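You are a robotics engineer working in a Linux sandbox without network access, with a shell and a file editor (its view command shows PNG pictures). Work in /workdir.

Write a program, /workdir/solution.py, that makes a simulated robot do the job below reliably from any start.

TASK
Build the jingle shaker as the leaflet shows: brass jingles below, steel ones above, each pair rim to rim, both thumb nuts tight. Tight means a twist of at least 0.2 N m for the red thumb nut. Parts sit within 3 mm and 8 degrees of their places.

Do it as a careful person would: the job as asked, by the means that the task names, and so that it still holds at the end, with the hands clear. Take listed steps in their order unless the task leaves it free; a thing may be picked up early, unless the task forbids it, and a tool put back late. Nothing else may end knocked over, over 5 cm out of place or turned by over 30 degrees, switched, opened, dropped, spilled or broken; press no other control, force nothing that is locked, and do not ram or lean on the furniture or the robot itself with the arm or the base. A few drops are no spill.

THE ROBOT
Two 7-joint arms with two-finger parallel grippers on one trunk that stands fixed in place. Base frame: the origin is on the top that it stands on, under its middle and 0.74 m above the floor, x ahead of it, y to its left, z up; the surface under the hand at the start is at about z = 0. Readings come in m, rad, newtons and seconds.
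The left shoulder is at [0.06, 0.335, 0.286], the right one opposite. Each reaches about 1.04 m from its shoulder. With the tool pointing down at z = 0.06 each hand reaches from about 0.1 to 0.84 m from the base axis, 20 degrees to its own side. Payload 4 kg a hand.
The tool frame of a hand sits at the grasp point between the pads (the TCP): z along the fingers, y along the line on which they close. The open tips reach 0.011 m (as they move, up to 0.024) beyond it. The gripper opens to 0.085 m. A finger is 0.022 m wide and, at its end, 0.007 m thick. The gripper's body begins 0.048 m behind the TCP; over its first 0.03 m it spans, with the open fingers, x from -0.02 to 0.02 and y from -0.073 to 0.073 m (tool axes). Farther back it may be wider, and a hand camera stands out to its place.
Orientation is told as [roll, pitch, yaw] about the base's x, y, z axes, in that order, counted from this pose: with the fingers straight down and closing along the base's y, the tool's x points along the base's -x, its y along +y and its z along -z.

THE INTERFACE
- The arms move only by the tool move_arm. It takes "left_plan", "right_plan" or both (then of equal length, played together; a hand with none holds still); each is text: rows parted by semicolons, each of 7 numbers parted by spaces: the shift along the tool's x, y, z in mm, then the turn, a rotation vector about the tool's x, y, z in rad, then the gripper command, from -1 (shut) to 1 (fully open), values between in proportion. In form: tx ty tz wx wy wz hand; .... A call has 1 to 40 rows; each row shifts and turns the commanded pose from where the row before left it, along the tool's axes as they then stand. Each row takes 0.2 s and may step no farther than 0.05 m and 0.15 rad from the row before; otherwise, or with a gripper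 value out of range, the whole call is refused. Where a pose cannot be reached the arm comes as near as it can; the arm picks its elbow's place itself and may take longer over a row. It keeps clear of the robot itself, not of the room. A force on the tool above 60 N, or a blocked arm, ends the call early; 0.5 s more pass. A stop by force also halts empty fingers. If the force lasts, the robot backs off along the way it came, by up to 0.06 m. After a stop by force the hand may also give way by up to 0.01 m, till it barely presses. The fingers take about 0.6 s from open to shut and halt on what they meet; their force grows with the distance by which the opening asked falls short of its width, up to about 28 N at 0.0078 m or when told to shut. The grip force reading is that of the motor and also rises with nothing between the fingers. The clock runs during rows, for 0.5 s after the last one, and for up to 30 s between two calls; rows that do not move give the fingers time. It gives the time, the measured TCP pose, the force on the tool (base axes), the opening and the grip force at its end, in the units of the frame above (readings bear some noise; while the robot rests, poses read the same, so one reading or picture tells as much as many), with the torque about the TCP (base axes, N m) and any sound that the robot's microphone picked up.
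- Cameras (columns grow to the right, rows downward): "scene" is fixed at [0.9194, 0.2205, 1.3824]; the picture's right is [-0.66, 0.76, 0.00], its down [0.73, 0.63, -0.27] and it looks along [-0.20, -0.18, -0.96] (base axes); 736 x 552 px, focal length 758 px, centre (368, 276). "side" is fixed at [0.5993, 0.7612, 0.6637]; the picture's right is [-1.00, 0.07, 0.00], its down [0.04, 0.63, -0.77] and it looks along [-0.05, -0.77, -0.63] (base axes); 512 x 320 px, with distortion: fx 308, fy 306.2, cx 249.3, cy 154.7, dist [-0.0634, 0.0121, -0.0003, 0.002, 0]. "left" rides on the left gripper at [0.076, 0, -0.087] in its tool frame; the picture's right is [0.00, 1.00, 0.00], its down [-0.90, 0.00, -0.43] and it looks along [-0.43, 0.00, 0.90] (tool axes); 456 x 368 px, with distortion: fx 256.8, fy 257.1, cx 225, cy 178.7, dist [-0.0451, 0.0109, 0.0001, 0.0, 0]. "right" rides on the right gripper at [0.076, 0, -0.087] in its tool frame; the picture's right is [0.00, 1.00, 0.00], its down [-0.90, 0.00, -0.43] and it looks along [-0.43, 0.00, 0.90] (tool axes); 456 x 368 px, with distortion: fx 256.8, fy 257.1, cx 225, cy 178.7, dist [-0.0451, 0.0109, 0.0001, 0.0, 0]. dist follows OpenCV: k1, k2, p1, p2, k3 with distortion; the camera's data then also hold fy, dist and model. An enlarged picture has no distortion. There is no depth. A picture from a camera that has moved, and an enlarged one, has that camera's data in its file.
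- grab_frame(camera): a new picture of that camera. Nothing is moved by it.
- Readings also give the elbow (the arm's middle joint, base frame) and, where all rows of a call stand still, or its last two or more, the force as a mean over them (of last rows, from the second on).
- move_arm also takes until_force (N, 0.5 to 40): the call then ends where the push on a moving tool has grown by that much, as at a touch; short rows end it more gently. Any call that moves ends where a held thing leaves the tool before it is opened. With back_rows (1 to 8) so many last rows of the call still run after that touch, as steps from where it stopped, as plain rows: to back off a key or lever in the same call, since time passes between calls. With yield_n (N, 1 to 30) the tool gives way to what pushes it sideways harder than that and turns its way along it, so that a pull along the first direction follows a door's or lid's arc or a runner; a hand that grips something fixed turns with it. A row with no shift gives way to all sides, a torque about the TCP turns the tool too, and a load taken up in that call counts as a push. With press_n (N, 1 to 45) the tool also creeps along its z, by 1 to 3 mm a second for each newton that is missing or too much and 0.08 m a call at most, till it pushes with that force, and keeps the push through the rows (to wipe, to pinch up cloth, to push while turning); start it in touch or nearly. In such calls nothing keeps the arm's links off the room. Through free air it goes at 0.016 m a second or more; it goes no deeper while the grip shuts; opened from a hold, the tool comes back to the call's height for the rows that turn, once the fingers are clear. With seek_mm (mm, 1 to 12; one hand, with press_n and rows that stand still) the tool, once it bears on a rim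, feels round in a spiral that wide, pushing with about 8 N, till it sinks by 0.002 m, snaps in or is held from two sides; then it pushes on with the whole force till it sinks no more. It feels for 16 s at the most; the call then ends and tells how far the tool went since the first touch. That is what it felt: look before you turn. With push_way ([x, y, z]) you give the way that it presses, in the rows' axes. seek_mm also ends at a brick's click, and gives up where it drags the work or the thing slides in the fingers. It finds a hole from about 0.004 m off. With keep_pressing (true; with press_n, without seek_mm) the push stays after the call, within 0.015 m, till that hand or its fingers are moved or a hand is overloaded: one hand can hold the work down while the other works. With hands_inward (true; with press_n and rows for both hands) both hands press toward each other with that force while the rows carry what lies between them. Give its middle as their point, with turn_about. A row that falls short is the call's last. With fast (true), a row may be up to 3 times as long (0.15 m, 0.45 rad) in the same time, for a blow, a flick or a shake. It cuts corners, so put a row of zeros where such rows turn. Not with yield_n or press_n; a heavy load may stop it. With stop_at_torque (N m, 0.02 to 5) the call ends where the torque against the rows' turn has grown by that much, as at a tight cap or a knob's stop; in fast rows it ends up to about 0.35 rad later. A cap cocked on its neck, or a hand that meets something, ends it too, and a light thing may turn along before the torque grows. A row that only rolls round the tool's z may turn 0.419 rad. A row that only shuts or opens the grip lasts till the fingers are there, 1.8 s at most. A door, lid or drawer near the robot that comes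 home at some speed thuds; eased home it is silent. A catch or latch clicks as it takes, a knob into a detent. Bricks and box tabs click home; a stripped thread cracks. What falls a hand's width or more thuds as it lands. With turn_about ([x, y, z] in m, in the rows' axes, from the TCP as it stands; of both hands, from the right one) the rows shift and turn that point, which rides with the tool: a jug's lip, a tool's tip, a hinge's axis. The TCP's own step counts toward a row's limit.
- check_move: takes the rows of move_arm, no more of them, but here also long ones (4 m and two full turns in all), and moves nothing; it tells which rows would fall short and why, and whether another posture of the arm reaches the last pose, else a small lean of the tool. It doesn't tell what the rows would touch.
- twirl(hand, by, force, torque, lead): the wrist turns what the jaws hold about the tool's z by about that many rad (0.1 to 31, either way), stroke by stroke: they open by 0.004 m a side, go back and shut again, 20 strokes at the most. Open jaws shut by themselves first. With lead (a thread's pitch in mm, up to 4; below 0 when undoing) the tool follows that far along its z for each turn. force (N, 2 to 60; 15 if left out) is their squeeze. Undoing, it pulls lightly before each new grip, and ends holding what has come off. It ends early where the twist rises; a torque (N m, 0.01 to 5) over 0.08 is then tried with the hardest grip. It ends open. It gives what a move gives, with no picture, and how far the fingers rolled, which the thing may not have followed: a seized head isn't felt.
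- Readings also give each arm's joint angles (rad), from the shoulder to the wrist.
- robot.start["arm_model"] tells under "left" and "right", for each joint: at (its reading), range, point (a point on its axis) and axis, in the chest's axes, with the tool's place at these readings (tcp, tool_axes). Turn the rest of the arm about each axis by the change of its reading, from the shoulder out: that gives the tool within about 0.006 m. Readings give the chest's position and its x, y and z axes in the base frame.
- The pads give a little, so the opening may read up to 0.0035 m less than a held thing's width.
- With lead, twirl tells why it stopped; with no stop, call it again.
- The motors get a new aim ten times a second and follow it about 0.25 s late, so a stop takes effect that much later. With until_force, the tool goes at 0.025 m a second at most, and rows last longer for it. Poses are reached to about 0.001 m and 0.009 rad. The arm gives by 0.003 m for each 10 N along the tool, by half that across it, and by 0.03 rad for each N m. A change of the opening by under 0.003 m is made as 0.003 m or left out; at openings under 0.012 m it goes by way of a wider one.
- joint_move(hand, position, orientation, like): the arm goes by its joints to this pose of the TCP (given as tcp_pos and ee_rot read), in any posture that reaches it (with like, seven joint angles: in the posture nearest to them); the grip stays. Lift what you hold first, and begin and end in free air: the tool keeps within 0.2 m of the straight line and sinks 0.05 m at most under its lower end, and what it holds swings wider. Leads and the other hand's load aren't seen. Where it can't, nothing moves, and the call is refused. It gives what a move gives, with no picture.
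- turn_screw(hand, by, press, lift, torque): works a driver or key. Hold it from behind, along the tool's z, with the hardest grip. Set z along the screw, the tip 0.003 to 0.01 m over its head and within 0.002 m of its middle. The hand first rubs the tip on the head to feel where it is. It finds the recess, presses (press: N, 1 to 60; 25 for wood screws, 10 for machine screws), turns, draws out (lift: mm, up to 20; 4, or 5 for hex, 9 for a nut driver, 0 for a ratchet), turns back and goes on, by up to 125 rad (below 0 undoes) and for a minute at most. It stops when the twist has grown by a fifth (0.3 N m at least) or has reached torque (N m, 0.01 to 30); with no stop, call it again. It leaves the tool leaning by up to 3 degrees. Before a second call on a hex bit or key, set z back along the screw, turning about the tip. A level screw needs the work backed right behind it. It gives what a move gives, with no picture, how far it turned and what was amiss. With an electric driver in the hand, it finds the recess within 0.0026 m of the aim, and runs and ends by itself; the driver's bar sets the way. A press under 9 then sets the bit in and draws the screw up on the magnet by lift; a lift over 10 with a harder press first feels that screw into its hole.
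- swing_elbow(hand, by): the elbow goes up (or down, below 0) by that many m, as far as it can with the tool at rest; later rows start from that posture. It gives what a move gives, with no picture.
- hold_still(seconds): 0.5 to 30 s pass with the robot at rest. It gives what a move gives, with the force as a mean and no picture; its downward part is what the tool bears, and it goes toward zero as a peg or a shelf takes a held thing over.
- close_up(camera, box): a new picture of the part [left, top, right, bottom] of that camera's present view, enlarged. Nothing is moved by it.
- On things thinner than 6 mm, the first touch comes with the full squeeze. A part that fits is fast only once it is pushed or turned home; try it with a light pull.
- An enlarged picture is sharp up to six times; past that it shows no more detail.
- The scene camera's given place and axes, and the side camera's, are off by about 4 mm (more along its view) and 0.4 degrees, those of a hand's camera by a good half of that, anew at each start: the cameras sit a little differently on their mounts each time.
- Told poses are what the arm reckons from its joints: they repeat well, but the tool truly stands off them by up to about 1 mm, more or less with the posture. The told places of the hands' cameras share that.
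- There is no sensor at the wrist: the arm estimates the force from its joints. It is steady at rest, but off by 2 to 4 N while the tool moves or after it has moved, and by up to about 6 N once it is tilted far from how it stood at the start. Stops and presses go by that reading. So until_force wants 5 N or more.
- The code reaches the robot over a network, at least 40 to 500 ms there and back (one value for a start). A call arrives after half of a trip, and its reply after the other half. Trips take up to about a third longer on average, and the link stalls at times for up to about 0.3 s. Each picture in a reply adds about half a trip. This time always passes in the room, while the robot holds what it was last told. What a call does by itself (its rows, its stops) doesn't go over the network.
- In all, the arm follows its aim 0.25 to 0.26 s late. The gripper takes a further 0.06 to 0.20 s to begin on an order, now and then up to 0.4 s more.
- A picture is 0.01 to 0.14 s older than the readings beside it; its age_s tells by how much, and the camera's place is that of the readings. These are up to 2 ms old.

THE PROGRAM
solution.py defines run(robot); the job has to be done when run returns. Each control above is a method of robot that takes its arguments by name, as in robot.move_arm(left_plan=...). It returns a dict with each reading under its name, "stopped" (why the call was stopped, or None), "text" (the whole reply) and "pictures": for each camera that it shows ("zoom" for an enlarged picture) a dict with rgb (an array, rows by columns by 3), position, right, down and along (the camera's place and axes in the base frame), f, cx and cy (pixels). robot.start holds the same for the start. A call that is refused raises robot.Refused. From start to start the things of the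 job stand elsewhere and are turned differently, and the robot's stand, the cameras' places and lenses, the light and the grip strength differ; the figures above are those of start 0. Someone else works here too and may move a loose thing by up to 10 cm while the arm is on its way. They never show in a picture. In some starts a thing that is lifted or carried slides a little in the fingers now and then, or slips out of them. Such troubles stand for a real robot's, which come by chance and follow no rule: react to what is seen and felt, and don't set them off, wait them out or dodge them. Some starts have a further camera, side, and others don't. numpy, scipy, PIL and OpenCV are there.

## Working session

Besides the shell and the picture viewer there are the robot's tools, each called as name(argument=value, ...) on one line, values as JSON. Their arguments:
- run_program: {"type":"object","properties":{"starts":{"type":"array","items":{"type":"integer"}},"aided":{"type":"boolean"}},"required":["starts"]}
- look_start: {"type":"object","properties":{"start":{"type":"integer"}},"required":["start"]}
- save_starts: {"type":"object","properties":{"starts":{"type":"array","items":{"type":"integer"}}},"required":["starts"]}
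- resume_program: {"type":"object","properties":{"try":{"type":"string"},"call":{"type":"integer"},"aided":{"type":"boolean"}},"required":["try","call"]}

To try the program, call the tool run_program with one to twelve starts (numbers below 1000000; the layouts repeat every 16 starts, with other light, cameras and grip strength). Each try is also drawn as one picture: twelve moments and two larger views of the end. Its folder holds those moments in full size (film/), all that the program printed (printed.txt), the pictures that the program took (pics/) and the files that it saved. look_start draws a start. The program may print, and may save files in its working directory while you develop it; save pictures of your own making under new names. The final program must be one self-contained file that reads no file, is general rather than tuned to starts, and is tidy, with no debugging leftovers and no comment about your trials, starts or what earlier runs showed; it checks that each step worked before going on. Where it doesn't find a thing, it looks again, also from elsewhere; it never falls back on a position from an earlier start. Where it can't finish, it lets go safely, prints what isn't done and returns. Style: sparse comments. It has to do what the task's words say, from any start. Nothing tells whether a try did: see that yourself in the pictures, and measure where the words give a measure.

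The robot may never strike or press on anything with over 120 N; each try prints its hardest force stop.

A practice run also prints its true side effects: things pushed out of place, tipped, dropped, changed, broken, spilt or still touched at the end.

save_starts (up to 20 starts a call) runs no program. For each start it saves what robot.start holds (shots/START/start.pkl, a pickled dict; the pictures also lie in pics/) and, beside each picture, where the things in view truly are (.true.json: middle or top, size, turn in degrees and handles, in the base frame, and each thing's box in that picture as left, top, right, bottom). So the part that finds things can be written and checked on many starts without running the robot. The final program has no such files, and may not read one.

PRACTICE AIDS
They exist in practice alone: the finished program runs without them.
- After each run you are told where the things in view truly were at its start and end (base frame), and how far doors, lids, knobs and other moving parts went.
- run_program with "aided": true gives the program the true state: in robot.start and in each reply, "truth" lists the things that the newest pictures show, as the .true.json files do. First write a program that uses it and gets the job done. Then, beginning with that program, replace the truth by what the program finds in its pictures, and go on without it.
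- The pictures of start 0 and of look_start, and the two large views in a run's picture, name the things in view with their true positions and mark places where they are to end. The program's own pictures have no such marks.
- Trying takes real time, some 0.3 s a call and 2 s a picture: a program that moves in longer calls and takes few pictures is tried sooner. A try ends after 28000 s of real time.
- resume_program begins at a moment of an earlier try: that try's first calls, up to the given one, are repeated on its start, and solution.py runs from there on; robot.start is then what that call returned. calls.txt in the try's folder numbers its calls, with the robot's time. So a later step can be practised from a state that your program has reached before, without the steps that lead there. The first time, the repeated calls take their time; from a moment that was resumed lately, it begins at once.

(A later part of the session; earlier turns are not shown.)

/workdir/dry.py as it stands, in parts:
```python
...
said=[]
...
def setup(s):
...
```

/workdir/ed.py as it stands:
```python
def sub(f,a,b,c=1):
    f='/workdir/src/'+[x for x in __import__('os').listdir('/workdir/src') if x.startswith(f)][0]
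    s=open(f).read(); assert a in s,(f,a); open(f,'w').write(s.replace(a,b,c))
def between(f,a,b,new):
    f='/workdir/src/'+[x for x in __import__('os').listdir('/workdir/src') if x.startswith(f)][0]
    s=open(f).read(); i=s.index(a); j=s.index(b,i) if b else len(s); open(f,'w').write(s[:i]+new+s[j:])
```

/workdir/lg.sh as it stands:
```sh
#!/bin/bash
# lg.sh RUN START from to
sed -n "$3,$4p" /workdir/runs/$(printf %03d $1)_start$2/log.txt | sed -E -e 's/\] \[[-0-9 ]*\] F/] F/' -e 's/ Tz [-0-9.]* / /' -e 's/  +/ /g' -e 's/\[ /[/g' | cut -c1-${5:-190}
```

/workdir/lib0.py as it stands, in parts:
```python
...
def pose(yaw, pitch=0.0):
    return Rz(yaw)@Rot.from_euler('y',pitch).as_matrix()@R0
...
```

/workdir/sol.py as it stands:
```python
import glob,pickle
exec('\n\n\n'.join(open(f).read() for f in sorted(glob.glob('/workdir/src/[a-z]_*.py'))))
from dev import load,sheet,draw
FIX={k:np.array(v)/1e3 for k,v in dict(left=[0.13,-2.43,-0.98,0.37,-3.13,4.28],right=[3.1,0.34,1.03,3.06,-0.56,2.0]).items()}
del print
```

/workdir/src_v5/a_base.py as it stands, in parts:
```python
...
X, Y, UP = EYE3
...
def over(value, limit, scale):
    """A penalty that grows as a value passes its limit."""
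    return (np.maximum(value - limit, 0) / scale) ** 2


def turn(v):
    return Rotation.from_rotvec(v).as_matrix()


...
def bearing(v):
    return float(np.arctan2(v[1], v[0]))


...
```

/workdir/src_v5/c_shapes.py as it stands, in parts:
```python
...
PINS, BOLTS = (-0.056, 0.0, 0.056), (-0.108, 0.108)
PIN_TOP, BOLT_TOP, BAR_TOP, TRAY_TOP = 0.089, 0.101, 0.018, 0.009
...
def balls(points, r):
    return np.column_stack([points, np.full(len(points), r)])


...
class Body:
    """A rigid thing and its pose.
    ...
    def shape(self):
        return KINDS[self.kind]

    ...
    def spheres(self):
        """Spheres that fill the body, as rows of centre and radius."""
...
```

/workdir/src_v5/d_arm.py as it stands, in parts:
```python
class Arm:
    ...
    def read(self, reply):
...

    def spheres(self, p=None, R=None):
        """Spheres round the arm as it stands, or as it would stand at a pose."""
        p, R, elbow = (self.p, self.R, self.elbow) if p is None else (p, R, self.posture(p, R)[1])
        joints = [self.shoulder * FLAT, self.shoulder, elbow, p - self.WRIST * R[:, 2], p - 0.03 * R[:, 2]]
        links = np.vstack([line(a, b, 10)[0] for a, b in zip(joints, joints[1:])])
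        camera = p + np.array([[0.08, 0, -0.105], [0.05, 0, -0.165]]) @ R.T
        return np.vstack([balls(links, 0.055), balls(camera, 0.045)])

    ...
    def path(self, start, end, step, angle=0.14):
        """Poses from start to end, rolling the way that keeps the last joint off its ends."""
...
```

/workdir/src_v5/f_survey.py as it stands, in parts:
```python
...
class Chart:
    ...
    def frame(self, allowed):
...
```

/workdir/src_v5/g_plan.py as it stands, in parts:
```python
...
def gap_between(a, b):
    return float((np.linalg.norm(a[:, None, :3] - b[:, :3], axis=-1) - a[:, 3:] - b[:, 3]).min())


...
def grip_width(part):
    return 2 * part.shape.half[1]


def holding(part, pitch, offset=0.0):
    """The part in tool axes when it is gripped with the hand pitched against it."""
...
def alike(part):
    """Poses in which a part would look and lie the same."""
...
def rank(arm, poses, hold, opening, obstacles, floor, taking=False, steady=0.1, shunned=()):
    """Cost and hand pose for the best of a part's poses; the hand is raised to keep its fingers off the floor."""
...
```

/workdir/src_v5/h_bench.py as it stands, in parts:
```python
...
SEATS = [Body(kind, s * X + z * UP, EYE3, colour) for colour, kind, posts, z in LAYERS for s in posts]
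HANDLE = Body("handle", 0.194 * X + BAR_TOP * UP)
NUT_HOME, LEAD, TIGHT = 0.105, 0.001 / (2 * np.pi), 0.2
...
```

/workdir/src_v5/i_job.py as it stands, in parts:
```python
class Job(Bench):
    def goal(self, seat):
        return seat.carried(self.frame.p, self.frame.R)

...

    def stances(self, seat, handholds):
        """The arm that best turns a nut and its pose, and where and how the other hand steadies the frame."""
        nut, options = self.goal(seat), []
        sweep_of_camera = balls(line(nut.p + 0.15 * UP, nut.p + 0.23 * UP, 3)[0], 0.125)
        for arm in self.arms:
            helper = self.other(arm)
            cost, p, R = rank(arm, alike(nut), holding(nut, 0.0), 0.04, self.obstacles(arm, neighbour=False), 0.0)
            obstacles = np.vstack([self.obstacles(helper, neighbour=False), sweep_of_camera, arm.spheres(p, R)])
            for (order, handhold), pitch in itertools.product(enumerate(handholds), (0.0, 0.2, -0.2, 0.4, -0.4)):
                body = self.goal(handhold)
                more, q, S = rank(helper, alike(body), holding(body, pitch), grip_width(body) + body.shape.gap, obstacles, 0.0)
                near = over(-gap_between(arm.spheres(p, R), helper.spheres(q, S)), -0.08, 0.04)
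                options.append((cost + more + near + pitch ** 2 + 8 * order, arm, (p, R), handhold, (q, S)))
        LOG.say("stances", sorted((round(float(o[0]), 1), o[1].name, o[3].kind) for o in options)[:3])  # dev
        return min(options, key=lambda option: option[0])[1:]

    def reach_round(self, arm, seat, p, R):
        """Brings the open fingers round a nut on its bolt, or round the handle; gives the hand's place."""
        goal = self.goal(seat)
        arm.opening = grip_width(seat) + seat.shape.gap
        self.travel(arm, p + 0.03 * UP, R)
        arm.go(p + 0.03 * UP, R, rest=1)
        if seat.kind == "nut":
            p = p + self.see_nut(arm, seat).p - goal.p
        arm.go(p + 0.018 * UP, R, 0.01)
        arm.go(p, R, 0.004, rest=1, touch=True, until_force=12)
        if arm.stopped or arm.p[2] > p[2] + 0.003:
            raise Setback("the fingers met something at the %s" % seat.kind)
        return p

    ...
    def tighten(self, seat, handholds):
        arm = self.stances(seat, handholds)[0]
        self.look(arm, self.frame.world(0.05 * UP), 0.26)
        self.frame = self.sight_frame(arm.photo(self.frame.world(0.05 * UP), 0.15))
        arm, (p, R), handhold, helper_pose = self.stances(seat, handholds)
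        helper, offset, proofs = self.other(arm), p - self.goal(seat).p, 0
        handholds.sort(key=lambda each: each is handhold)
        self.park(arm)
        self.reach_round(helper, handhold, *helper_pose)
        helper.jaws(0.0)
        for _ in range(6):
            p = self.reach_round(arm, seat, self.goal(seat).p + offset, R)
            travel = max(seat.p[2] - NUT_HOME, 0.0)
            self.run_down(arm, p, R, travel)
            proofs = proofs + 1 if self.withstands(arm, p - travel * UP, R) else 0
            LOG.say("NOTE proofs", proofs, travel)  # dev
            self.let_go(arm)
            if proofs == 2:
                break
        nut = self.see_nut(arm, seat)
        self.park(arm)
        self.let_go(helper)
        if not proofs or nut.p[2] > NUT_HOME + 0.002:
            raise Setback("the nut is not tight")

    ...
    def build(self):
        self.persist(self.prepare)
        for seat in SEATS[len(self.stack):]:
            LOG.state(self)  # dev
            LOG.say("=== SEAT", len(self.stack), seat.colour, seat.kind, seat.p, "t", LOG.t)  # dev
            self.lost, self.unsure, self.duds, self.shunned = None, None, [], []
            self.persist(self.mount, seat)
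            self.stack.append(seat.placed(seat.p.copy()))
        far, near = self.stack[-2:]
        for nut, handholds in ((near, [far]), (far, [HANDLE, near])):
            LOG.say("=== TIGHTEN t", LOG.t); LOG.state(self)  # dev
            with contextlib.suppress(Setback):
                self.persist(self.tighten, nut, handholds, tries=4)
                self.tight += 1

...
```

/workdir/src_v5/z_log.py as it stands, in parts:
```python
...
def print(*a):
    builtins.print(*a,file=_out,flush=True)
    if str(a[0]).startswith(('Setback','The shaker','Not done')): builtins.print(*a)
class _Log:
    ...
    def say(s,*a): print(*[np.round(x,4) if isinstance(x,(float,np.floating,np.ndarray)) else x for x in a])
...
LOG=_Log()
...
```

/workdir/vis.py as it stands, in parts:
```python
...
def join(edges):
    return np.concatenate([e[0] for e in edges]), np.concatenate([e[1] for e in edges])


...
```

```bash
cd /workdir && ./lg.sh 24 30 950 974 175; echo; ./lg.sh 24 30 988 1006 150; echo; ./lg.sh 24 60 734 738 150;  ./lg.sh 24 60 790 795 150; ./lg.sh 24 60 836 842 150
```

```text
 travel right [0.5214 0.0507 0.1977] cost 0.0 1
 r 1098.4 [0.5211 0.0506 0.1981] e [-0.3 -0.1 0.4] F [-0.5 -2.1 -1.7] w 0.0559 0.0 q [0.7 0.8 0. 1.1 -0. 1.3 0.1] ed 4 gap 49 
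 r 1099.3 [0.5218 0.0511 0.1979] e [0.4 0.4 0.2] F [-0.6 -2.1 -1.7] w 0.0559 0.1 q [0.7 0.8 0. 1.1 -0. 1.3 0.1] ed 3 gap 49 
 FIT sight_frame #186 frame None score 0.72 [497.6 24.4 -0. ] d [2.4 -0.2 -0. ] tilt 0.0 yaw 7.45
stances [(1.8, 'right', 'handle'), (2.6, 'right', 'handle'), (7.3, 'left', 'handle')]
 travel right [0.47 -0.42 0.39] cost 0.0 1
 r 1101.7 [0.4903 -0.2245 0.3091] e [-1.1 -0.6 -0.8] F [0.4 -0.4 -0.5] w 0.0559 0.0 q [0.4 0.3 0.2 1.5 -0.1 1.4 0. ] ed 14 gap 69 
 r 1103.5 [0.4686 -0.4205 0.3888] e [-1.4 -0.5 -1.2] F [0. 0.4 -1. ] w 0.0559 0.1 q [0. 0.2 0.4 1.3 -0.1 1.6 0.1] ed 25 gap 72 
 travel left [0.6865 0.0491 0.0568] cost 0.0 1
 l 1105.4 [0.5965 0.203 0.245 ] e [0.2 -0.6 -0. ] F [0.8 1.1 -3. ] w 0.0545 0.1 q [0.6 0.6 0.6 1.3 -0.3 1.2 -0.2] ed 80 gap 106 
 elbow 0.0803 [0.5965 0.203 0.245 ]
 elbow 0.0654 [0.5963 0.2035 0.2446]
 l 1108.4 [0.6868 0.0486 0.1411] e [0.3 -0.5 -0.4] F [0.7 0.4 1.1] w 0.0545 0.0 q [0.7 0.9 0.5 1. -0.3 1.1 -0.4] ed 61 gap 84 
 l 1112.4 [0.6865 0.0492 0.0565] e [-0. 0.1 -0.3] F [0.9 0.4 -1.3] w 0.0545 0.1 q [0.7 1. 0.4 1.1 -0.3 0.9 -0.4] ed 64 gap 77 
 l 1113.3 [0.6867 0.0493 0.0574] e [0.2 0.2 0.6] F [0.8 0.3 -1.2] w 0.0545 0.2 q [0.7 1. 0.4 1.1 -0.3 0.9 -0.4] ed 63 gap 78 
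 l 1114.3 [0.6864 0.0486 0.044 ] e [-0.1 -0.5 -0.8] F [-1. 1.1 -1. ] w 0.0545 0.1 q [0.7 1.1 0.4 1.1 -0.3 0.9 -0.4] ed 64 gap 76 
 l 1116.1 [0.6864 0.0487 0.0262] e [-0.1 -0.4 -0.6] F [1.1 1.9 -2.2] w 0.0545 0.0 q [0.7 1.1 0.4 1.1 -0.3 0.9 -0.4] ed 64 gap 75 
 l 1117.6 [0.6865 0.0488 0.0265] e [-0. -0.3 -0.3] F [1.6 1.3 -1.6] w 0.0281 21.7 q [0.7 1.1 0.4 1.1 -0.3 0.9 -0.4] ed 64 gap 75 
 travel right [0.3905 0.0103 0.1544] cost 185.7 6
 r 1120.4 [0.424 -0.1695 0.2521] e [0.5 -0.5 -0.4] F [0.4 -1. -2.3] w 0.0389 0.1 q [0.5 0.3 0.1 1.7 -0. 1.1 0.1] ed 6 gap 70 
 r 1125.3 [0.3951 -0.007 0.1638] e [4.6 -17.3 9.4] F [1.2 -2.1 -1.7] w 0.0389 0.1 q [0.1 0.9 -1.3 1.6 0.9 1.4 -0.7] ed 254 gap 60 
Setback: the right arm did not get where it was sent
 l 1127.7 [0.6865 0.0488 0.0264] e [-0. -0.3 -0.4] F [1.1 1.3 -2.3] w 0.0368 0.1 q [0.7 1.1 0.4 1.1 -0.3 0.9 -0.4] ed 64 gap 75 
 l 1130.3 [0.6858 0.0493 0.1416] e [-0.7 0.2 0.2] F [-0.1 -0.9 0.2] w 0.0363 0.0 q [0.6 0.9 0.4 1. -0.3 1.1 -0.4] ed 52 gap 86 
 elbow 0.2537 [0.3956 -0.0077 0.1643]

 r 1154.5 [0.5239 0.0493 0.1977] e [0.2 -1.2 0. ] F [0. -1.8 -0.8] w 0.0559 0.0 q [0.7 0.8 0.1 1. -0. 1.3 0.1] ed 5 gap 50 
 FIT sight_frame #188 frame None score 0.74 [497.8 23.4 -0. ] d [0.2 -1. -0. ] tilt 0.0 yaw 6.98
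stances [(0.2, 'right', 'nut'), (0.3, 'right', 'nut'), (0.6, 'left', 'nut')]
 travel right [0.47 -0.42 0.39] cost 0.0 1
 r 1157.5 [0.493 -0.2237 0.3086] e [0.6 0.3 -1.3] F [-0.2 -0.7 -0.1] w 0.0559 0.1 q [0.4 0.3 0.2 1.5 -0.1 1.4 0. ] ed 18 gap 70 
 r 1159.3 [0.47 -0.4208 0.3898] e [0. -0.8 -0.2] F [-0.9 -0.6 -1. ] w 0.0559 0.1 q [0.1 0.3 0.4 1.3 -0.1 1.6 0.1] ed 28 gap 72 
 travel left [0.6078 0.0386 0.1484] cost 0.0 1
 l 1161.8 [0.5446 0.2126 0.2587] e [-0.5 0.6 0.5] F [0.7 1.4 -1.7] w 0.0396 0.0 q [0.5 0.6 0.5 1.3 -0.3 1.4 -0.4] ed 56 gap 109 
 l 1163.6 [0.6072 0.0388 0.1474] e [-0.6 0.2 -1. ] F [-0.4 0. -2.3] w 0.0396 0.0 q [0.6 1. 0.4 0.9 -0.5 1.5 -0.9] ed 50 gap 87 
 l 1165.3 [0.6078 0.0381 0.1481] e [-0. -0.5 -0.3] F [0.3 -0.5 -1.8] w 0.0396 0.1 q [0.6 1. 0.4 0.9 -0.5 1.5 -0.9] ed 50 gap 87 
 FIT nut #189 nut red score 0.96 [603. 37.6 104.6] d [-2.1 1.2 -0.5] tilt 0.9 
 l 1166.5 [0.6061 0.039 0.135 ] e [0.3 -0.7 -0.8] F [1.2 -0.6 -1.1] w 0.0396 0.1 q [0.6 1. 0.4 0.9 -0.5 1.5 -0.8] ed 52 gap 86 
 l 1168.3 [0.6059 0.0394 0.1174] e [0.1 -0.3 -0.4] F [1.5 -1. -1.4] w 0.0396 0.1 q [0.6 1. 0.4 0.9 -0.5 1.4 -0.8] ed 53 gap 86 
 l 1169.8 [0.6058 0.0395 0.1171] e [0. -0.2 -0.7] F [0.8 -0.3 -0.6] w 0.0269 21.3 q [0.6 1. 0.4 0.9 -0.5 1.4 -0.8] ed 53 gap 86 
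 travel right [0.3906 0.0102 0.1544] cost 17.8 6
 r 1172.6 [0.4233 -0.1706 0.2521] e [-0.4 -1.5 -0.5] F [-0.7 0.8 -1.1] w 0.0389 0.1 q [0.5 0.3 0.1 1.7 -0. 1.1 0.1] ed 9 gap 71 
 r 1174.3 [0.3902 0.0098 0.1541] e [-0.4 -0.4 -0.3] F [0.6 -2.3 -0.7] w 0.0389 0.1 q [0.8 0.5 -0. 1.6 0. 1. 0.1] ed 10 gap 63 
 r 1176.1 [0.3902 0.0103 0.1546] e [-0.4 0.1 0.2] F [0.4 -2.7 -0.8] w 0.0389 0.1 q [0.8 0.5 -0. 1.6 0. 1. 0.1] ed 11 gap 63 
 FIT nut #190 nut red score 0.90 [391.5 8.8 110.8] d [0.9 -1.3 -0. ] tilt 0.3 

 l 1015.0 [0.4276 0.3527 0.2864] e [-0.3 0.6 0.5] F [3. -1.1 -1.4] w 0.0564 0.2 q [0.2 0.2 0.3 1.7 -0.1 1.2 0.2] ed 19 gap 112 
 l 1016.7 [0.4703 0.4194 0.3901] e [0.3 -0.6 0.1] F [0.7 1.5 -0.4] w 0.0564 0.0 q [0.1 0.3 0.4 1.3 -0.1 1.6 0.1] ed 32 gap 112 
 travel right [0.3491 0.2664 0.071 ] cost 18.5 6
 r 1019.8 [0.4376 -0.2362 0.3241] e [0.1 -0.9 -0.3] F [0. 0.2 0.1] w 0.0396 0.1 q [0.1 0.1 -0.1 1.7 0. 1.2 0.4] ed 6 gap 68 
 r 1022.0 [0.4049 -0.0506 0.2583] e [-0.1 -0.1 -0.6] F [-0.9 1.2 -0.6] w 0.0396 0.0 q [0.5 0.3 -0.4 1.8 0.3 1. 0.5] ed 33 gap 65 
 r 1094.5 [0.6164 -0.1844 0.1401] e [0. -0.1 -1.1] F [-0.6 0.1 -0.1] w 0.0396 0.1 q [0.1 1. 0.1 0.8 -0.3 1.6 -0.7] ed 6 gap 58 
 r 1096.6 [0.6162 -0.1842 0.1232] e [-0.2 0.1 0. ] F [1.1 -0.7 0.2] w 0.0396 0.0 q [0.1 1. 0.1 0.9 -0.3 1.6 -0.7] ed 5 gap 58 
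 r 1098.5 [0.6163 -0.1842 0.1236] e [-0.1 0.1 0.4] F [1.5 -0.7 0.5] w 0.0267 31.8 q [0.1 1. 0.1 0.9 -0.3 1.6 -0.7] ed 5 gap 58 
 travel left [0.396 -0.1549 0.1554] cost 10.1 6
 l 1101.2 [0.4439 0.2161 0.3064] e [0.3 1.4 0.2] F [1.9 2.5 0.8] w 0.0396 0.0 q [0.5 0.2 0.2 1.6 -0.1 1.3 -0. ] ed 15 gap 111 
 l 1103.1 [0.4164 0.0093 0.2221] e [-0.7 -0. -0.3] F [0.2 1.4 1.4] w 0.0396 0.0 q [0.8 0.5 0. 1.5 -0. 1.2 -0.1] ed 2 gap 104 
 l 1225.6 [0.396 -0.1547 0.1186] e [-0.2 -0.1 -0. ] F [-0.5 -2.5 0.5] w 0.0267 31.6 q [0.9 0.8 -0.1 1.2 0.1 1.1 -0.4] ed 26 gap 77 stopped in row 3 (l
NOTE proofs 1 0.006
 l 1227.5 [0.3968 -0.1539 0.1189] e [0.8 0.8 0.3] F [0.6 1.1 -0.9] w 0.036 0.2 q [0.9 0.8 -0.1 1.2 0.1 1.1 -0.4] ed 25 gap 77 
 l 1229.0 [0.3966 -0.1543 0.1403] e [0.6 0.4 0.5] F [0.4 1.8 -0.7] w 0.036 0.2 q [0.9 0.8 -0.1 1.2 0.1 1.2 -0.4] ed 25 gap 79 
 travel left [0.396 -0.1549 0.1546] cost 12.0 6
 l 1230.5 [0.3965 -0.1541 0.1546] e [0.5 0.8 0. ] F [2.2 -0.7 -0.9] w 0.0387 0.1 q [0.9 0.8 -0.2 1.2 0.2 1.2 -0.2] ed 34 gap 81 
 l 1231.8 [0.3964 -0.1542 0.1547] e [0.4 0.7 0.1] F [2.2 -0.8 -0.9] w 0.0387 0.1 q [0.9 0.8 -0.2 1.2 0.2 1.2 -0.2] ed 34 gap 81 
```

```bash
cd /workdir && cat src/a_base.py | sed -n 1,81p && cat ed.py build.py
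```

```text
"""Builds the jingle shaker: finds each part by camera, threads it on its post and tightens the nuts."""

import contextlib
import copy
import functools
import itertools
from dataclasses import dataclass

import cv2
import numpy as np
from scipy import ndimage
from scipy.spatial.distance import cdist
from scipy.spatial.transform import Rotation

EYE3 = np.eye(3)
X, Y, UP = EYE3
FLAT = np.array([1.0, 1.0, 0.0])
DOWN = np.diag([-1.0, 1.0, -1.0])


class Setback(Exception):
    """A step did not work and may be tried again."""


def unit(v):
    v = np.asarray(v, float)
    return v / (np.linalg.norm(v, axis=-1, keepdims=True) + 1e-12)


def size(v):
    return float(np.linalg.norm(v))


def dot(a, b):
    return (a * b).sum(-1)


def over(value, limit, scale):
    """A penalty that grows as a value passes its limit."""
    return (np.maximum(value - limit, 0) / scale) ** 2


def turn(v):
    return Rotation.from_rotvec(v).as_matrix()


def rotvec(R):
    return Rotation.from_matrix(R).as_rotvec()


def swing(a, b):
    """The shortest rotation vector that takes direction a to b."""
    axis = np.cross(a, b)
    return unit(axis) * np.arctan2(size(axis), a @ b)


def heading(a):
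    return np.array([np.cos(a), np.sin(a), 0.0])


def bearing(v):
    return float(np.arctan2(v[1], v[0]))


def wrap(a):
    return (a + np.pi) % (2 * np.pi) - np.pi


def tool(yaw, pitch=0.0):
    """A hand's axes; a positive pitch raises its camera."""
    return turn(UP * yaw) @ turn(Y * pitch) @ DOWN


def yaw_and_lean(R):
    lean = swing(-UP, R[:, 2])
    return bearing(-turn(-lean) @ R[:, 0]), lean


def tip_reach(width):
    """How far the fingertips stand beyond the TCP."""
    return float(np.sqrt(0.0572 ** 2 - (width / 2 - 0.0053) ** 2) - 0.033)
def sub(f,a,b,c=1):
    f='/workdir/src/'+[x for x in __import__('os').listdir('/workdir/src') if x.startswith(f)][0]
    s=open(f).read(); assert a in s,(f,a); open(f,'w').write(s.replace(a,b,c))
def between(f,a,b,new):
    f='/workdir/src/'+[x for x in __import__('os').listdir('/workdir/src') if x.startswith(f)][0]
    s=open(f).read(); i=s.index(a); j=s.index(b,i) if b else len(s); open(f,'w').write(s[:i]+new+s[j:])
import sys,glob,re
args=sys.argv[1:]
final='--final' in args
extra=[a for a in args if not a.startswith('--')]
files=sorted(glob.glob('/workdir/src/[a-y]_*.py'))
text='\n\n\n'.join(open(f).read().strip('\n') for f in files)+'\n'
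if final:
    text=''.join(l for l in text.splitlines(True) if not l.rstrip().endswith('# dev'))
else:
    text+='\n\n'+open('/workdir/src/z_log.py').read()
    for e in extra: text+='\n\n'+open(e).read()
open('/workdir/solution.py','w').write(text)
compile(text,'solution.py','exec')
print(len(text.splitlines()),'lines')
```

```bash
cd /workdir && cat > /tmp/e1.py <<'E'
from ed import *
between('i_','    def stances(','    def reach_round','''    def stances(self, seat, handholds):
        """The arm that best turns a nut and its pose, and where and how the other hand steadies the frame."""
        nut, options = self.goal(seat), []
        for arm, helper in (self.arms, self.arms[::-1]):
            cost, p, R = rank(arm, alike(nut), holding(nut, 0.0), 0.04, self.obstacles(arm, neighbour=False), 0.0)
            swept = np.vstack([arm.spheres(p + z * UP, R @ turn(UP * a)) for z in (0.0, 0.03) for a in np.linspace(-1.2, 1.2, 7)])
            obstacles = self.obstacles(helper, neighbour=False)
            for handhold, pitch in itertools.product(handholds, (0.0, 0.15, -0.15, 0.3, -0.3)):
                for body in alike(self.goal(handhold)):
                    more, q, S = rank(helper, [body], holding(body, pitch), grip_width(body) + body.shape.gap, obstacles, 0.0)
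                    near = over(-gap_between(swept, helper.spheres(q, S)), -0.06, 0.015)
                    options.append((cost + more + near + pitch ** 2 + handholds[handhold], arm, (p, R), handhold, (q, S)))
                    LOG.opts = getattr(LOG, "opts", []) + [(options[-1][0], arm.name[0], handhold.kind, cost, more, gap_between(swept, helper.spheres(q, S)), pitch)]  # dev
        LOG.say("stances", [tuple(round(float(v), 3) if not isinstance(v, str) else v for v in min(o for o in LOG.opts if o[2] == k.kind)) for k in handholds]); LOG.opts = []  # dev
        return min(options, key=lambda option: option[0])[1:]

''')
sub('i_','        handholds.sort(key=lambda each: each is handhold)\n','        handholds[handhold] += 8\n')
sub('i_','''        for nut, handholds in ((near, [far]), (far, [HANDLE, near])):''','''        for nut, handholds in ((near, {far: 0}), (far, {HANDLE: 0, RAIL_END: 0, near: 4})):''')
sub('h_','''HANDLE = Body("handle", 0.194 * X + BAR_TOP * UP)''','''HANDLE, RAIL_END = Body("handle", 0.194 * X + BAR_TOP * UP), Body("rail", BOLTS[1] * X + 0.09 * UP)''')
E
python - <<'E'
import sys; sys.path.insert(0,'/workdir'); exec(open('/tmp/e1.py').read())
E
python build.py && cat > /tmp/stn.py <<'E'
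import sys; sys.path.insert(0,'/workdir')
from dry import *
for s in range(16):
    J=setup(s); J.loose=[]; J.stack+=SEATS; far,near=J.stack[-2:]; out=[]; t=time.time()
    for nut,h in ((near,{far:0}),(far,{HANDLE:0,RAIL_END:0,near:4})):
        said.clear(); J.stances(nut,h); out.append('  '.join('%.1f %s %s(%.1f+%.1f g%.0f p%.2f)'%(o[0],o[1],o[2],o[3],o[4],o[5]*1000,o[6]) for o in said[0][1]))
    print(s,'%.1f'%bearing(J.frame.R[:,0]),' | '.join(out),'%.1fs'%(time.time()-t))
E
python /tmp/stn.py
```

```text
1824 lines
0 -0.6 0.1 r nut(0.0+0.0 g59 p0.15) | 0.1 l handle(0.0+0.1 g117 p0.00)  0.2 l rail(0.0+0.1 g56 p-0.15)  4.2 l nut(0.0+0.1 g67 p-0.30) 2.2s
1 -2.8 0.3 r nut(0.0+0.2 g62 p-0.30) | 5.6 l handle(0.0+5.6 g143 p0.15)  0.2 l rail(0.0+0.1 g71 p0.30)  4.0 l nut(0.0+0.0 g67 p0.15) 2.2s
2 1.6 0.2 l nut(0.0+0.1 g61 p-0.30) | 0.9 r handle(0.0+0.8 g184 p-0.30)  1.8 r rail(0.0+1.6 g80 p-0.30)  4.2 r nut(0.0+0.1 g59 p-0.30) 2.1s
3 3.0 0.2 l nut(0.0+0.1 g60 p-0.30) | 1.4 r handle(0.0+1.3 g152 p0.30)  0.2 r rail(0.0+0.1 g76 p0.30)  4.0 r nut(0.0+0.0 g76 p0.15) 2.3s
4 0.0 0.1 r nut(0.0+0.0 g93 p0.30) | 23.7 r handle(0.0+8.2 g1 p0.30)  6.8 r rail(0.0+2.8 g30 p0.00)  5.2 l nut(0.0+0.3 g46 p-0.30) 2.2s
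5 -3.1 4.8 r nut(0.0+2.9 g40 p0.30) | 1.7 r handle(0.0+0.7 g46 p0.30)  3.2 r rail(0.0+0.1 g34 p0.15)  4.1 r nut(0.0+0.0 g77 p0.30) 2.2s
6 0.6 0.2 l nut(0.0+0.1 g63 p-0.15) | 0.2 r handle(0.1+0.1 g122 p0.00)  0.3 r rail(0.1+0.1 g73 p-0.30)  4.3 r nut(0.1+0.1 g64 p-0.30) 2.3s
7 -1.2 0.2 r nut(0.0+0.1 g59 p-0.30) | 0.2 l handle(0.0+0.2 g153 p-0.15)  0.3 l rail(0.0+0.2 g73 p-0.30)  4.2 l nut(0.0+0.1 g60 p-0.30) 2.3s
8 -0.3 0.0 r nut(0.0+0.0 g67 p0.15) | 0.2 l handle(0.0+0.1 g56 p0.15)  0.2 l rail(0.0+0.1 g57 p-0.15)  4.2 l nut(0.0+0.1 g66 p-0.30) 2.3s
9 -2.6 0.3 r nut(0.0+0.2 g64 p-0.30) | 9.1 r handle(0.0+1.3 g18 p0.00)  3.4 l rail(0.1+2.8 g50 p0.30)  4.2 l nut(0.1+0.1 g69 p0.00) 2.2s
10 -2.6 0.1 r nut(0.0+0.0 g60 p-0.30) | 8.0 l handle(0.0+7.9 g143 p0.15)  0.3 l rail(0.0+0.0 g54 p0.15)  4.1 l nut(0.0+0.0 g59 p0.15) 2.2s
11 -0.1 1.4 l nut(1.2+0.1 g82 p0.30) | 5.7 l handle(0.0+3.9 g40 p0.00)  5.7 l rail(0.0+2.3 g32 p-0.15)  5.3 l nut(0.0+1.1 g55 p-0.30) 2.2s
12 3.0 0.3 l nut(0.0+0.1 g55 p-0.30) | 2.1 r handle(0.0+2.0 g87 p0.30)  0.2 r rail(0.0+0.1 g65 p0.30)  4.0 r nut(0.0+0.0 g64 p0.15) 2.4s
13 -2.9 1.4 r nut(0.0+1.2 g56 p-0.30) | 3.9 r handle(0.0+1.4 g37 p0.30)  2.3 l rail(2.1+0.0 g54 p0.15)  4.1 r nut(0.0+0.0 g66 p0.30) 2.2s
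14 0.2 0.1 l nut(0.0+0.0 g67 p0.15) | 1.7 r handle(0.0+1.6 g54 p0.00)  1.0 r rail(0.0+0.3 g48 p-0.15)  4.2 r nut(0.0+0.1 g60 p-0.30) 2.1s
15 2.9 0.8 l nut(0.0+0.6 g56 p-0.30) | 2.6 r handle(0.4+2.1 g162 p0.30)  0.6 r rail(0.4+0.1 g76 p0.30)  4.4 r nut(0.4+0.0 g67 p0.15) 2.2s
```

```bash
cd /workdir && python - <<'E'
from ed import *
sub('d_','''    def spheres(self, p=None, R=None):
        """Spheres round the arm as it stands, or as it would stand at a pose."""''','''    def spheres(self, p=None, R=None, slack=0.0):
        """Spheres round the arm as it stands, or as it would stand at a pose, with some slack for the elbow."""''')
sub('d_','return np.vstack([balls(links, 0.055), balls(camera, 0.045)])','return np.vstack([balls(links, 0.055), balls(camera, 0.045), balls([elbow], 0.055 + slack)])')
sub('i_','arm.spheres(p + z * UP, R @ turn(UP * a)) for','arm.spheres(p + z * UP, R @ turn(UP * a), 0.06) for')
sub('i_','helper.spheres(q, S)), -0.06, 0.015)','helper.spheres(q, S, 0.06)), -0.05, 0.015)')
sub('i_','helper.spheres(q, S)), pitch)','helper.spheres(q, S, 0.06)), pitch)')
E
python build.py; python /tmp/stn.py; ./lg.sh 24 24 1016 1028 250; ./lg.sh 24 43 980 990 250
```

```text
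1824 lines
0 -0.6 0.1 r nut(0.0+0.0 g54 p0.15) | 0.1 l handle(0.0+0.1 g90 p0.00)  0.1 l rail(0.0+0.1 g56 p-0.15)  4.1 l nut(0.0+0.0 g49 p-0.15) 2.4s
1 -2.8 0.3 r nut(0.0+0.3 g53 p-0.15) | 5.6 l handle(0.0+5.6 g136 p0.15)  0.1 l rail(0.0+0.0 g54 p0.15)  4.0 l nut(0.0+0.0 g52 p0.00) 2.6s
2 1.6 0.1 l nut(0.0+0.1 g51 p-0.15) | 0.9 r handle(0.0+0.8 g184 p-0.30)  1.8 r rail(0.0+1.6 g80 p-0.30)  4.1 r nut(0.0+0.1 g49 p0.15) 2.5s
3 3.0 0.3 l nut(0.0+0.2 g51 p-0.30) | 1.4 r handle(0.0+1.3 g117 p0.30)  0.2 r rail(0.0+0.1 g45 p0.15)  4.0 r nut(0.0+0.0 g60 p0.15) 2.5s
4 0.0 0.1 r nut(0.0+0.0 g65 p0.30) | 18.9 r handle(0.0+8.2 g1 p0.30)  4.6 r rail(0.0+2.8 g30 p0.00)  4.7 r nut(0.0+0.1 g39 p0.30) 2.4s
5 -3.1 3.4 r nut(0.0+1.4 g29 p0.30) | 0.9 r handle(0.0+0.7 g46 p0.30)  8.0 r rail(0.0+0.2 g9 p0.30)  4.2 r nut(0.0+0.0 g52 p0.30) 2.4s
6 0.6 0.2 l nut(0.0+0.1 g51 p0.00) | 0.2 r handle(0.1+0.1 g122 p0.00)  0.2 r rail(0.1+0.1 g56 p-0.15)  4.2 r nut(0.1+0.0 g49 p-0.15) 2.2s
7 -1.2 0.1 r nut(0.0+0.1 g49 p0.15) | 0.2 l handle(0.0+0.2 g153 p-0.15)  0.3 l rail(0.0+0.2 g73 p-0.30)  4.1 l nut(0.0+0.1 g49 p-0.15) 2.4s
8 -0.3 0.0 r nut(0.0+0.0 g52 p0.00) | 3.8 l handle(0.0+0.8 g24 p0.00)  0.8 l rail(0.0+0.1 g37 p0.00)  4.1 l nut(0.0+0.1 g50 p-0.15) 2.4s
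9 -2.6 0.3 r nut(0.0+0.2 g53 p-0.15) | 16.0 l handle(0.1+15.8 g130 p0.15)  1.5 l rail(0.1+0.0 g33 p0.15)  4.2 l nut(0.1+0.0 g51 p0.00) 2.4s
10 -2.6 0.1 r nut(0.0+0.0 g49 p-0.15) | 8.0 l handle(0.0+7.9 g143 p0.15)  0.1 l rail(0.0+0.0 g54 p0.15)  4.0 l nut(0.0+0.0 g59 p0.15) 2.4s
11 -0.1 1.4 l nut(1.2+0.1 g81 p0.30) | 23.9 l handle(0.0+3.9 g-17 p0.00)  7.9 l rail(0.0+1.7 g13 p0.00)  4.8 r nut(0.2+0.2 g41 p0.30) 2.3s
12 3.0 1.0 l nut(0.0+0.5 g41 p0.30) | 2.1 r handle(0.0+2.0 g87 p0.30)  0.2 r rail(0.0+0.1 g51 p0.30)  4.1 r nut(0.0+0.1 g49 p0.15) 2.4s
13 -2.9 0.7 r nut(0.0+0.1 g40 p0.30) | 2.3 r handle(0.0+1.4 g37 p0.30)  2.2 l rail(2.1+0.0 g54 p0.15)  4.2 r nut(0.0+0.1 g48 p0.30) 2.3s
14 0.2 0.1 l nut(0.0+0.0 g67 p0.15) | 10.5 r handle(0.0+1.6 g5 p0.00)  2.2 r rail(0.0+0.1 g28 p0.00)  4.2 r nut(0.0+0.1 g60 p-0.30) 2.3s
15 2.9 0.6 l nut(0.0+0.2 g41 p0.15) | 2.6 r handle(0.4+2.1 g114 p0.30)  0.6 r rail(0.4+0.1 g48 p0.30)  4.4 r nut(0.4+0.0 g48 p0.15) 2.3s
 l 1273.5 [0.4898 0.2272 0.3096] e [0.2 0.1 -0.3] F [-0.9 -1.9 -0.4] w 0.0564 0.0 q [0.4 0.3 0.2 1.5 -0.1 1.4 0. ] ed 17 gap 82 
 l 1275.3 [0.4701 0.4208 0.3892] e [0.1 0.8 -0.8] F [-1.2 -2.7 0.6] w 0.0564 0.0 q [0.1 0.3 0.4 1.3 -0.1 1.6 0.1] ed 32 gap 84 
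 travel right [0.6747 -0.0672 0.0568] cost 0.0 1
 r 1277.2 [0.5827 -0.2258 0.2538] e [0.9 1.8 -0.7] F [0.2 0.5 0.1] w 0.0543 0.0 q [0.1 0.5 -0.2 1.4 0.2 1.2 -0.6] ed 25 gap 108 
 r 1279.0 [0.6746 -0.0669 0.141 ] e [-0.1 0.3 -0.5] F [-1.4 -1.5 -0.8] w 0.0543 0.1 q [0.4 0.9 -0.1 1. 0.2 1.1 -0.8] ed 18 gap 92 
 r 1283.0 [0.6743 -0.0669 0.0562] e [-0.4 0.3 -0.6] F [0.1 0. 0.9] w 0.0543 0.1 q [0.4 1. -0.1 1.1 0.2 0.9 -0.9] ed 17 gap 88 
 r 1284.0 [0.6743 -0.0668 0.0567] e [-0.4 0.4 -0.1] F [0.1 0. 0.8] w 0.0543 0.1 q [0.4 1. -0.1 1.1 0.2 0.9 -0.9] ed 16 gap 88 
 r 1285.2 [0.6737 -0.0672 0.0442] e [-1. -0. -0.6] F [0.1 0.1 0. ] w 0.0543 0.0 q [0.4 1. -0.1 1.1 0.2 0.9 -0.9] ed 16 gap 87 
 r 1287.3 [0.674 -0.0659 0.0335] e [-0.7 1.3 6.7] F [0. -0.7 0.5] w 0.0543 0.1 q [0.4 1. -0.1 1.1 0.2 0.9 -0.9] ed 15 gap 87 stopped in row 6 (right hand): the force on the tool changed by as much as was asked; the 
Setback: the fingers met something at the handle
 r 1291.9 [0.6734 -0.065 0.1388] e [-0.6 0.9 -0. ] F [0.4 -0.3 -3.1] w 0.0543 0.0 q [0.4 0.9 -0.1 1. 0.2 1.1 -0.8] ed 16 gap 91 
 travel right [0.47 -0.42 0.39] cost 0.0 1
 r 1293.8 [0.5619 -0.2589 0.2754] e [-0.7 -0.1 -0.4] F [-0.6 0.2 -1. ] w 0.0543 0.1 q [0.1 0.4 -0.1 1.4 0.1 1.2 -0.5] ed 20 gap 109 
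 travel right [0.6987 -0.0859 0.0568] cost 0.1 1
 r 1233.3 [0.5958 -0.2391 0.2551] e [0.8 -1.4 0.7] F [-0.4 0.8 -1.7] w 0.0543 0.1 q [0.2 0.5 -0. 1.3 0. 1.2 -0.4] ed 4 gap 43 
 r 1235.2 [0.6984 -0.086 0.1399] e [-0.3 -0.1 -1.6] F [0.2 1.2 -1.5] w 0.0543 0.0 q [0.4 0.9 0. 1. 0.1 1.1 -0.6] ed 3 gap 32 
 r 1239.3 [0.6983 -0.0865 0.0557] e [-0.4 -0.6 -1.1] F [0.8 1. -0.9] w 0.0543 0.1 q [0.4 1. 0. 1.1 0.1 0.9 -0.6] ed 3 gap 28 
 r 1241.2 [0.698 -0.0853 0.0553] e [-0.7 0.6 -1.5] F [0.6 0. -1.7] w 0.0543 0.0 q [0.4 1. 0. 1.1 0.1 0.9 -0.6] ed 2 gap 28 
 r 1242.2 [0.6985 -0.0855 0.0438] e [-0.2 0.4 -1. ] F [-0.4 1. -0.1] w 0.0543 0.1 q [0.4 1. 0. 1.1 0.1 0.9 -0.6] ed 3 gap 27 
 r 1244.4 [0.6976 -0.0848 0.0333] e [-1.1 1.1 6.5] F [0.4 1.5 -0.3] w 0.0543 0.0 q [0.4 1. 0. 1.1 0.1 0.9 -0.6] ed 2 gap 26 stopped in row 6 (right hand): the force on the tool changed by as much as was asked; the 
Setback: the fingers met something at the handle
 r 1249.3 [0.6974 -0.0844 0.1384] e [-0.2 0.4 -0.4] F [0.4 1. -2. ] w 0.0543 0.1 q [0.4 0.9 0. 1. 0.1 1.1 -0.6] ed 3 gap 32 
 travel right [0.47 -0.42 0.39] cost 0.0 1
 r 1251.2 [0.5721 -0.2674 0.2756] e [-1.3 0.1 -0.2] F [1.4 0.5 -1.7] w 0.0543 0.0 q [0.1 0.5 -0. 1.4 0. 1.2 -0.3] ed 4 gap 45 
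```

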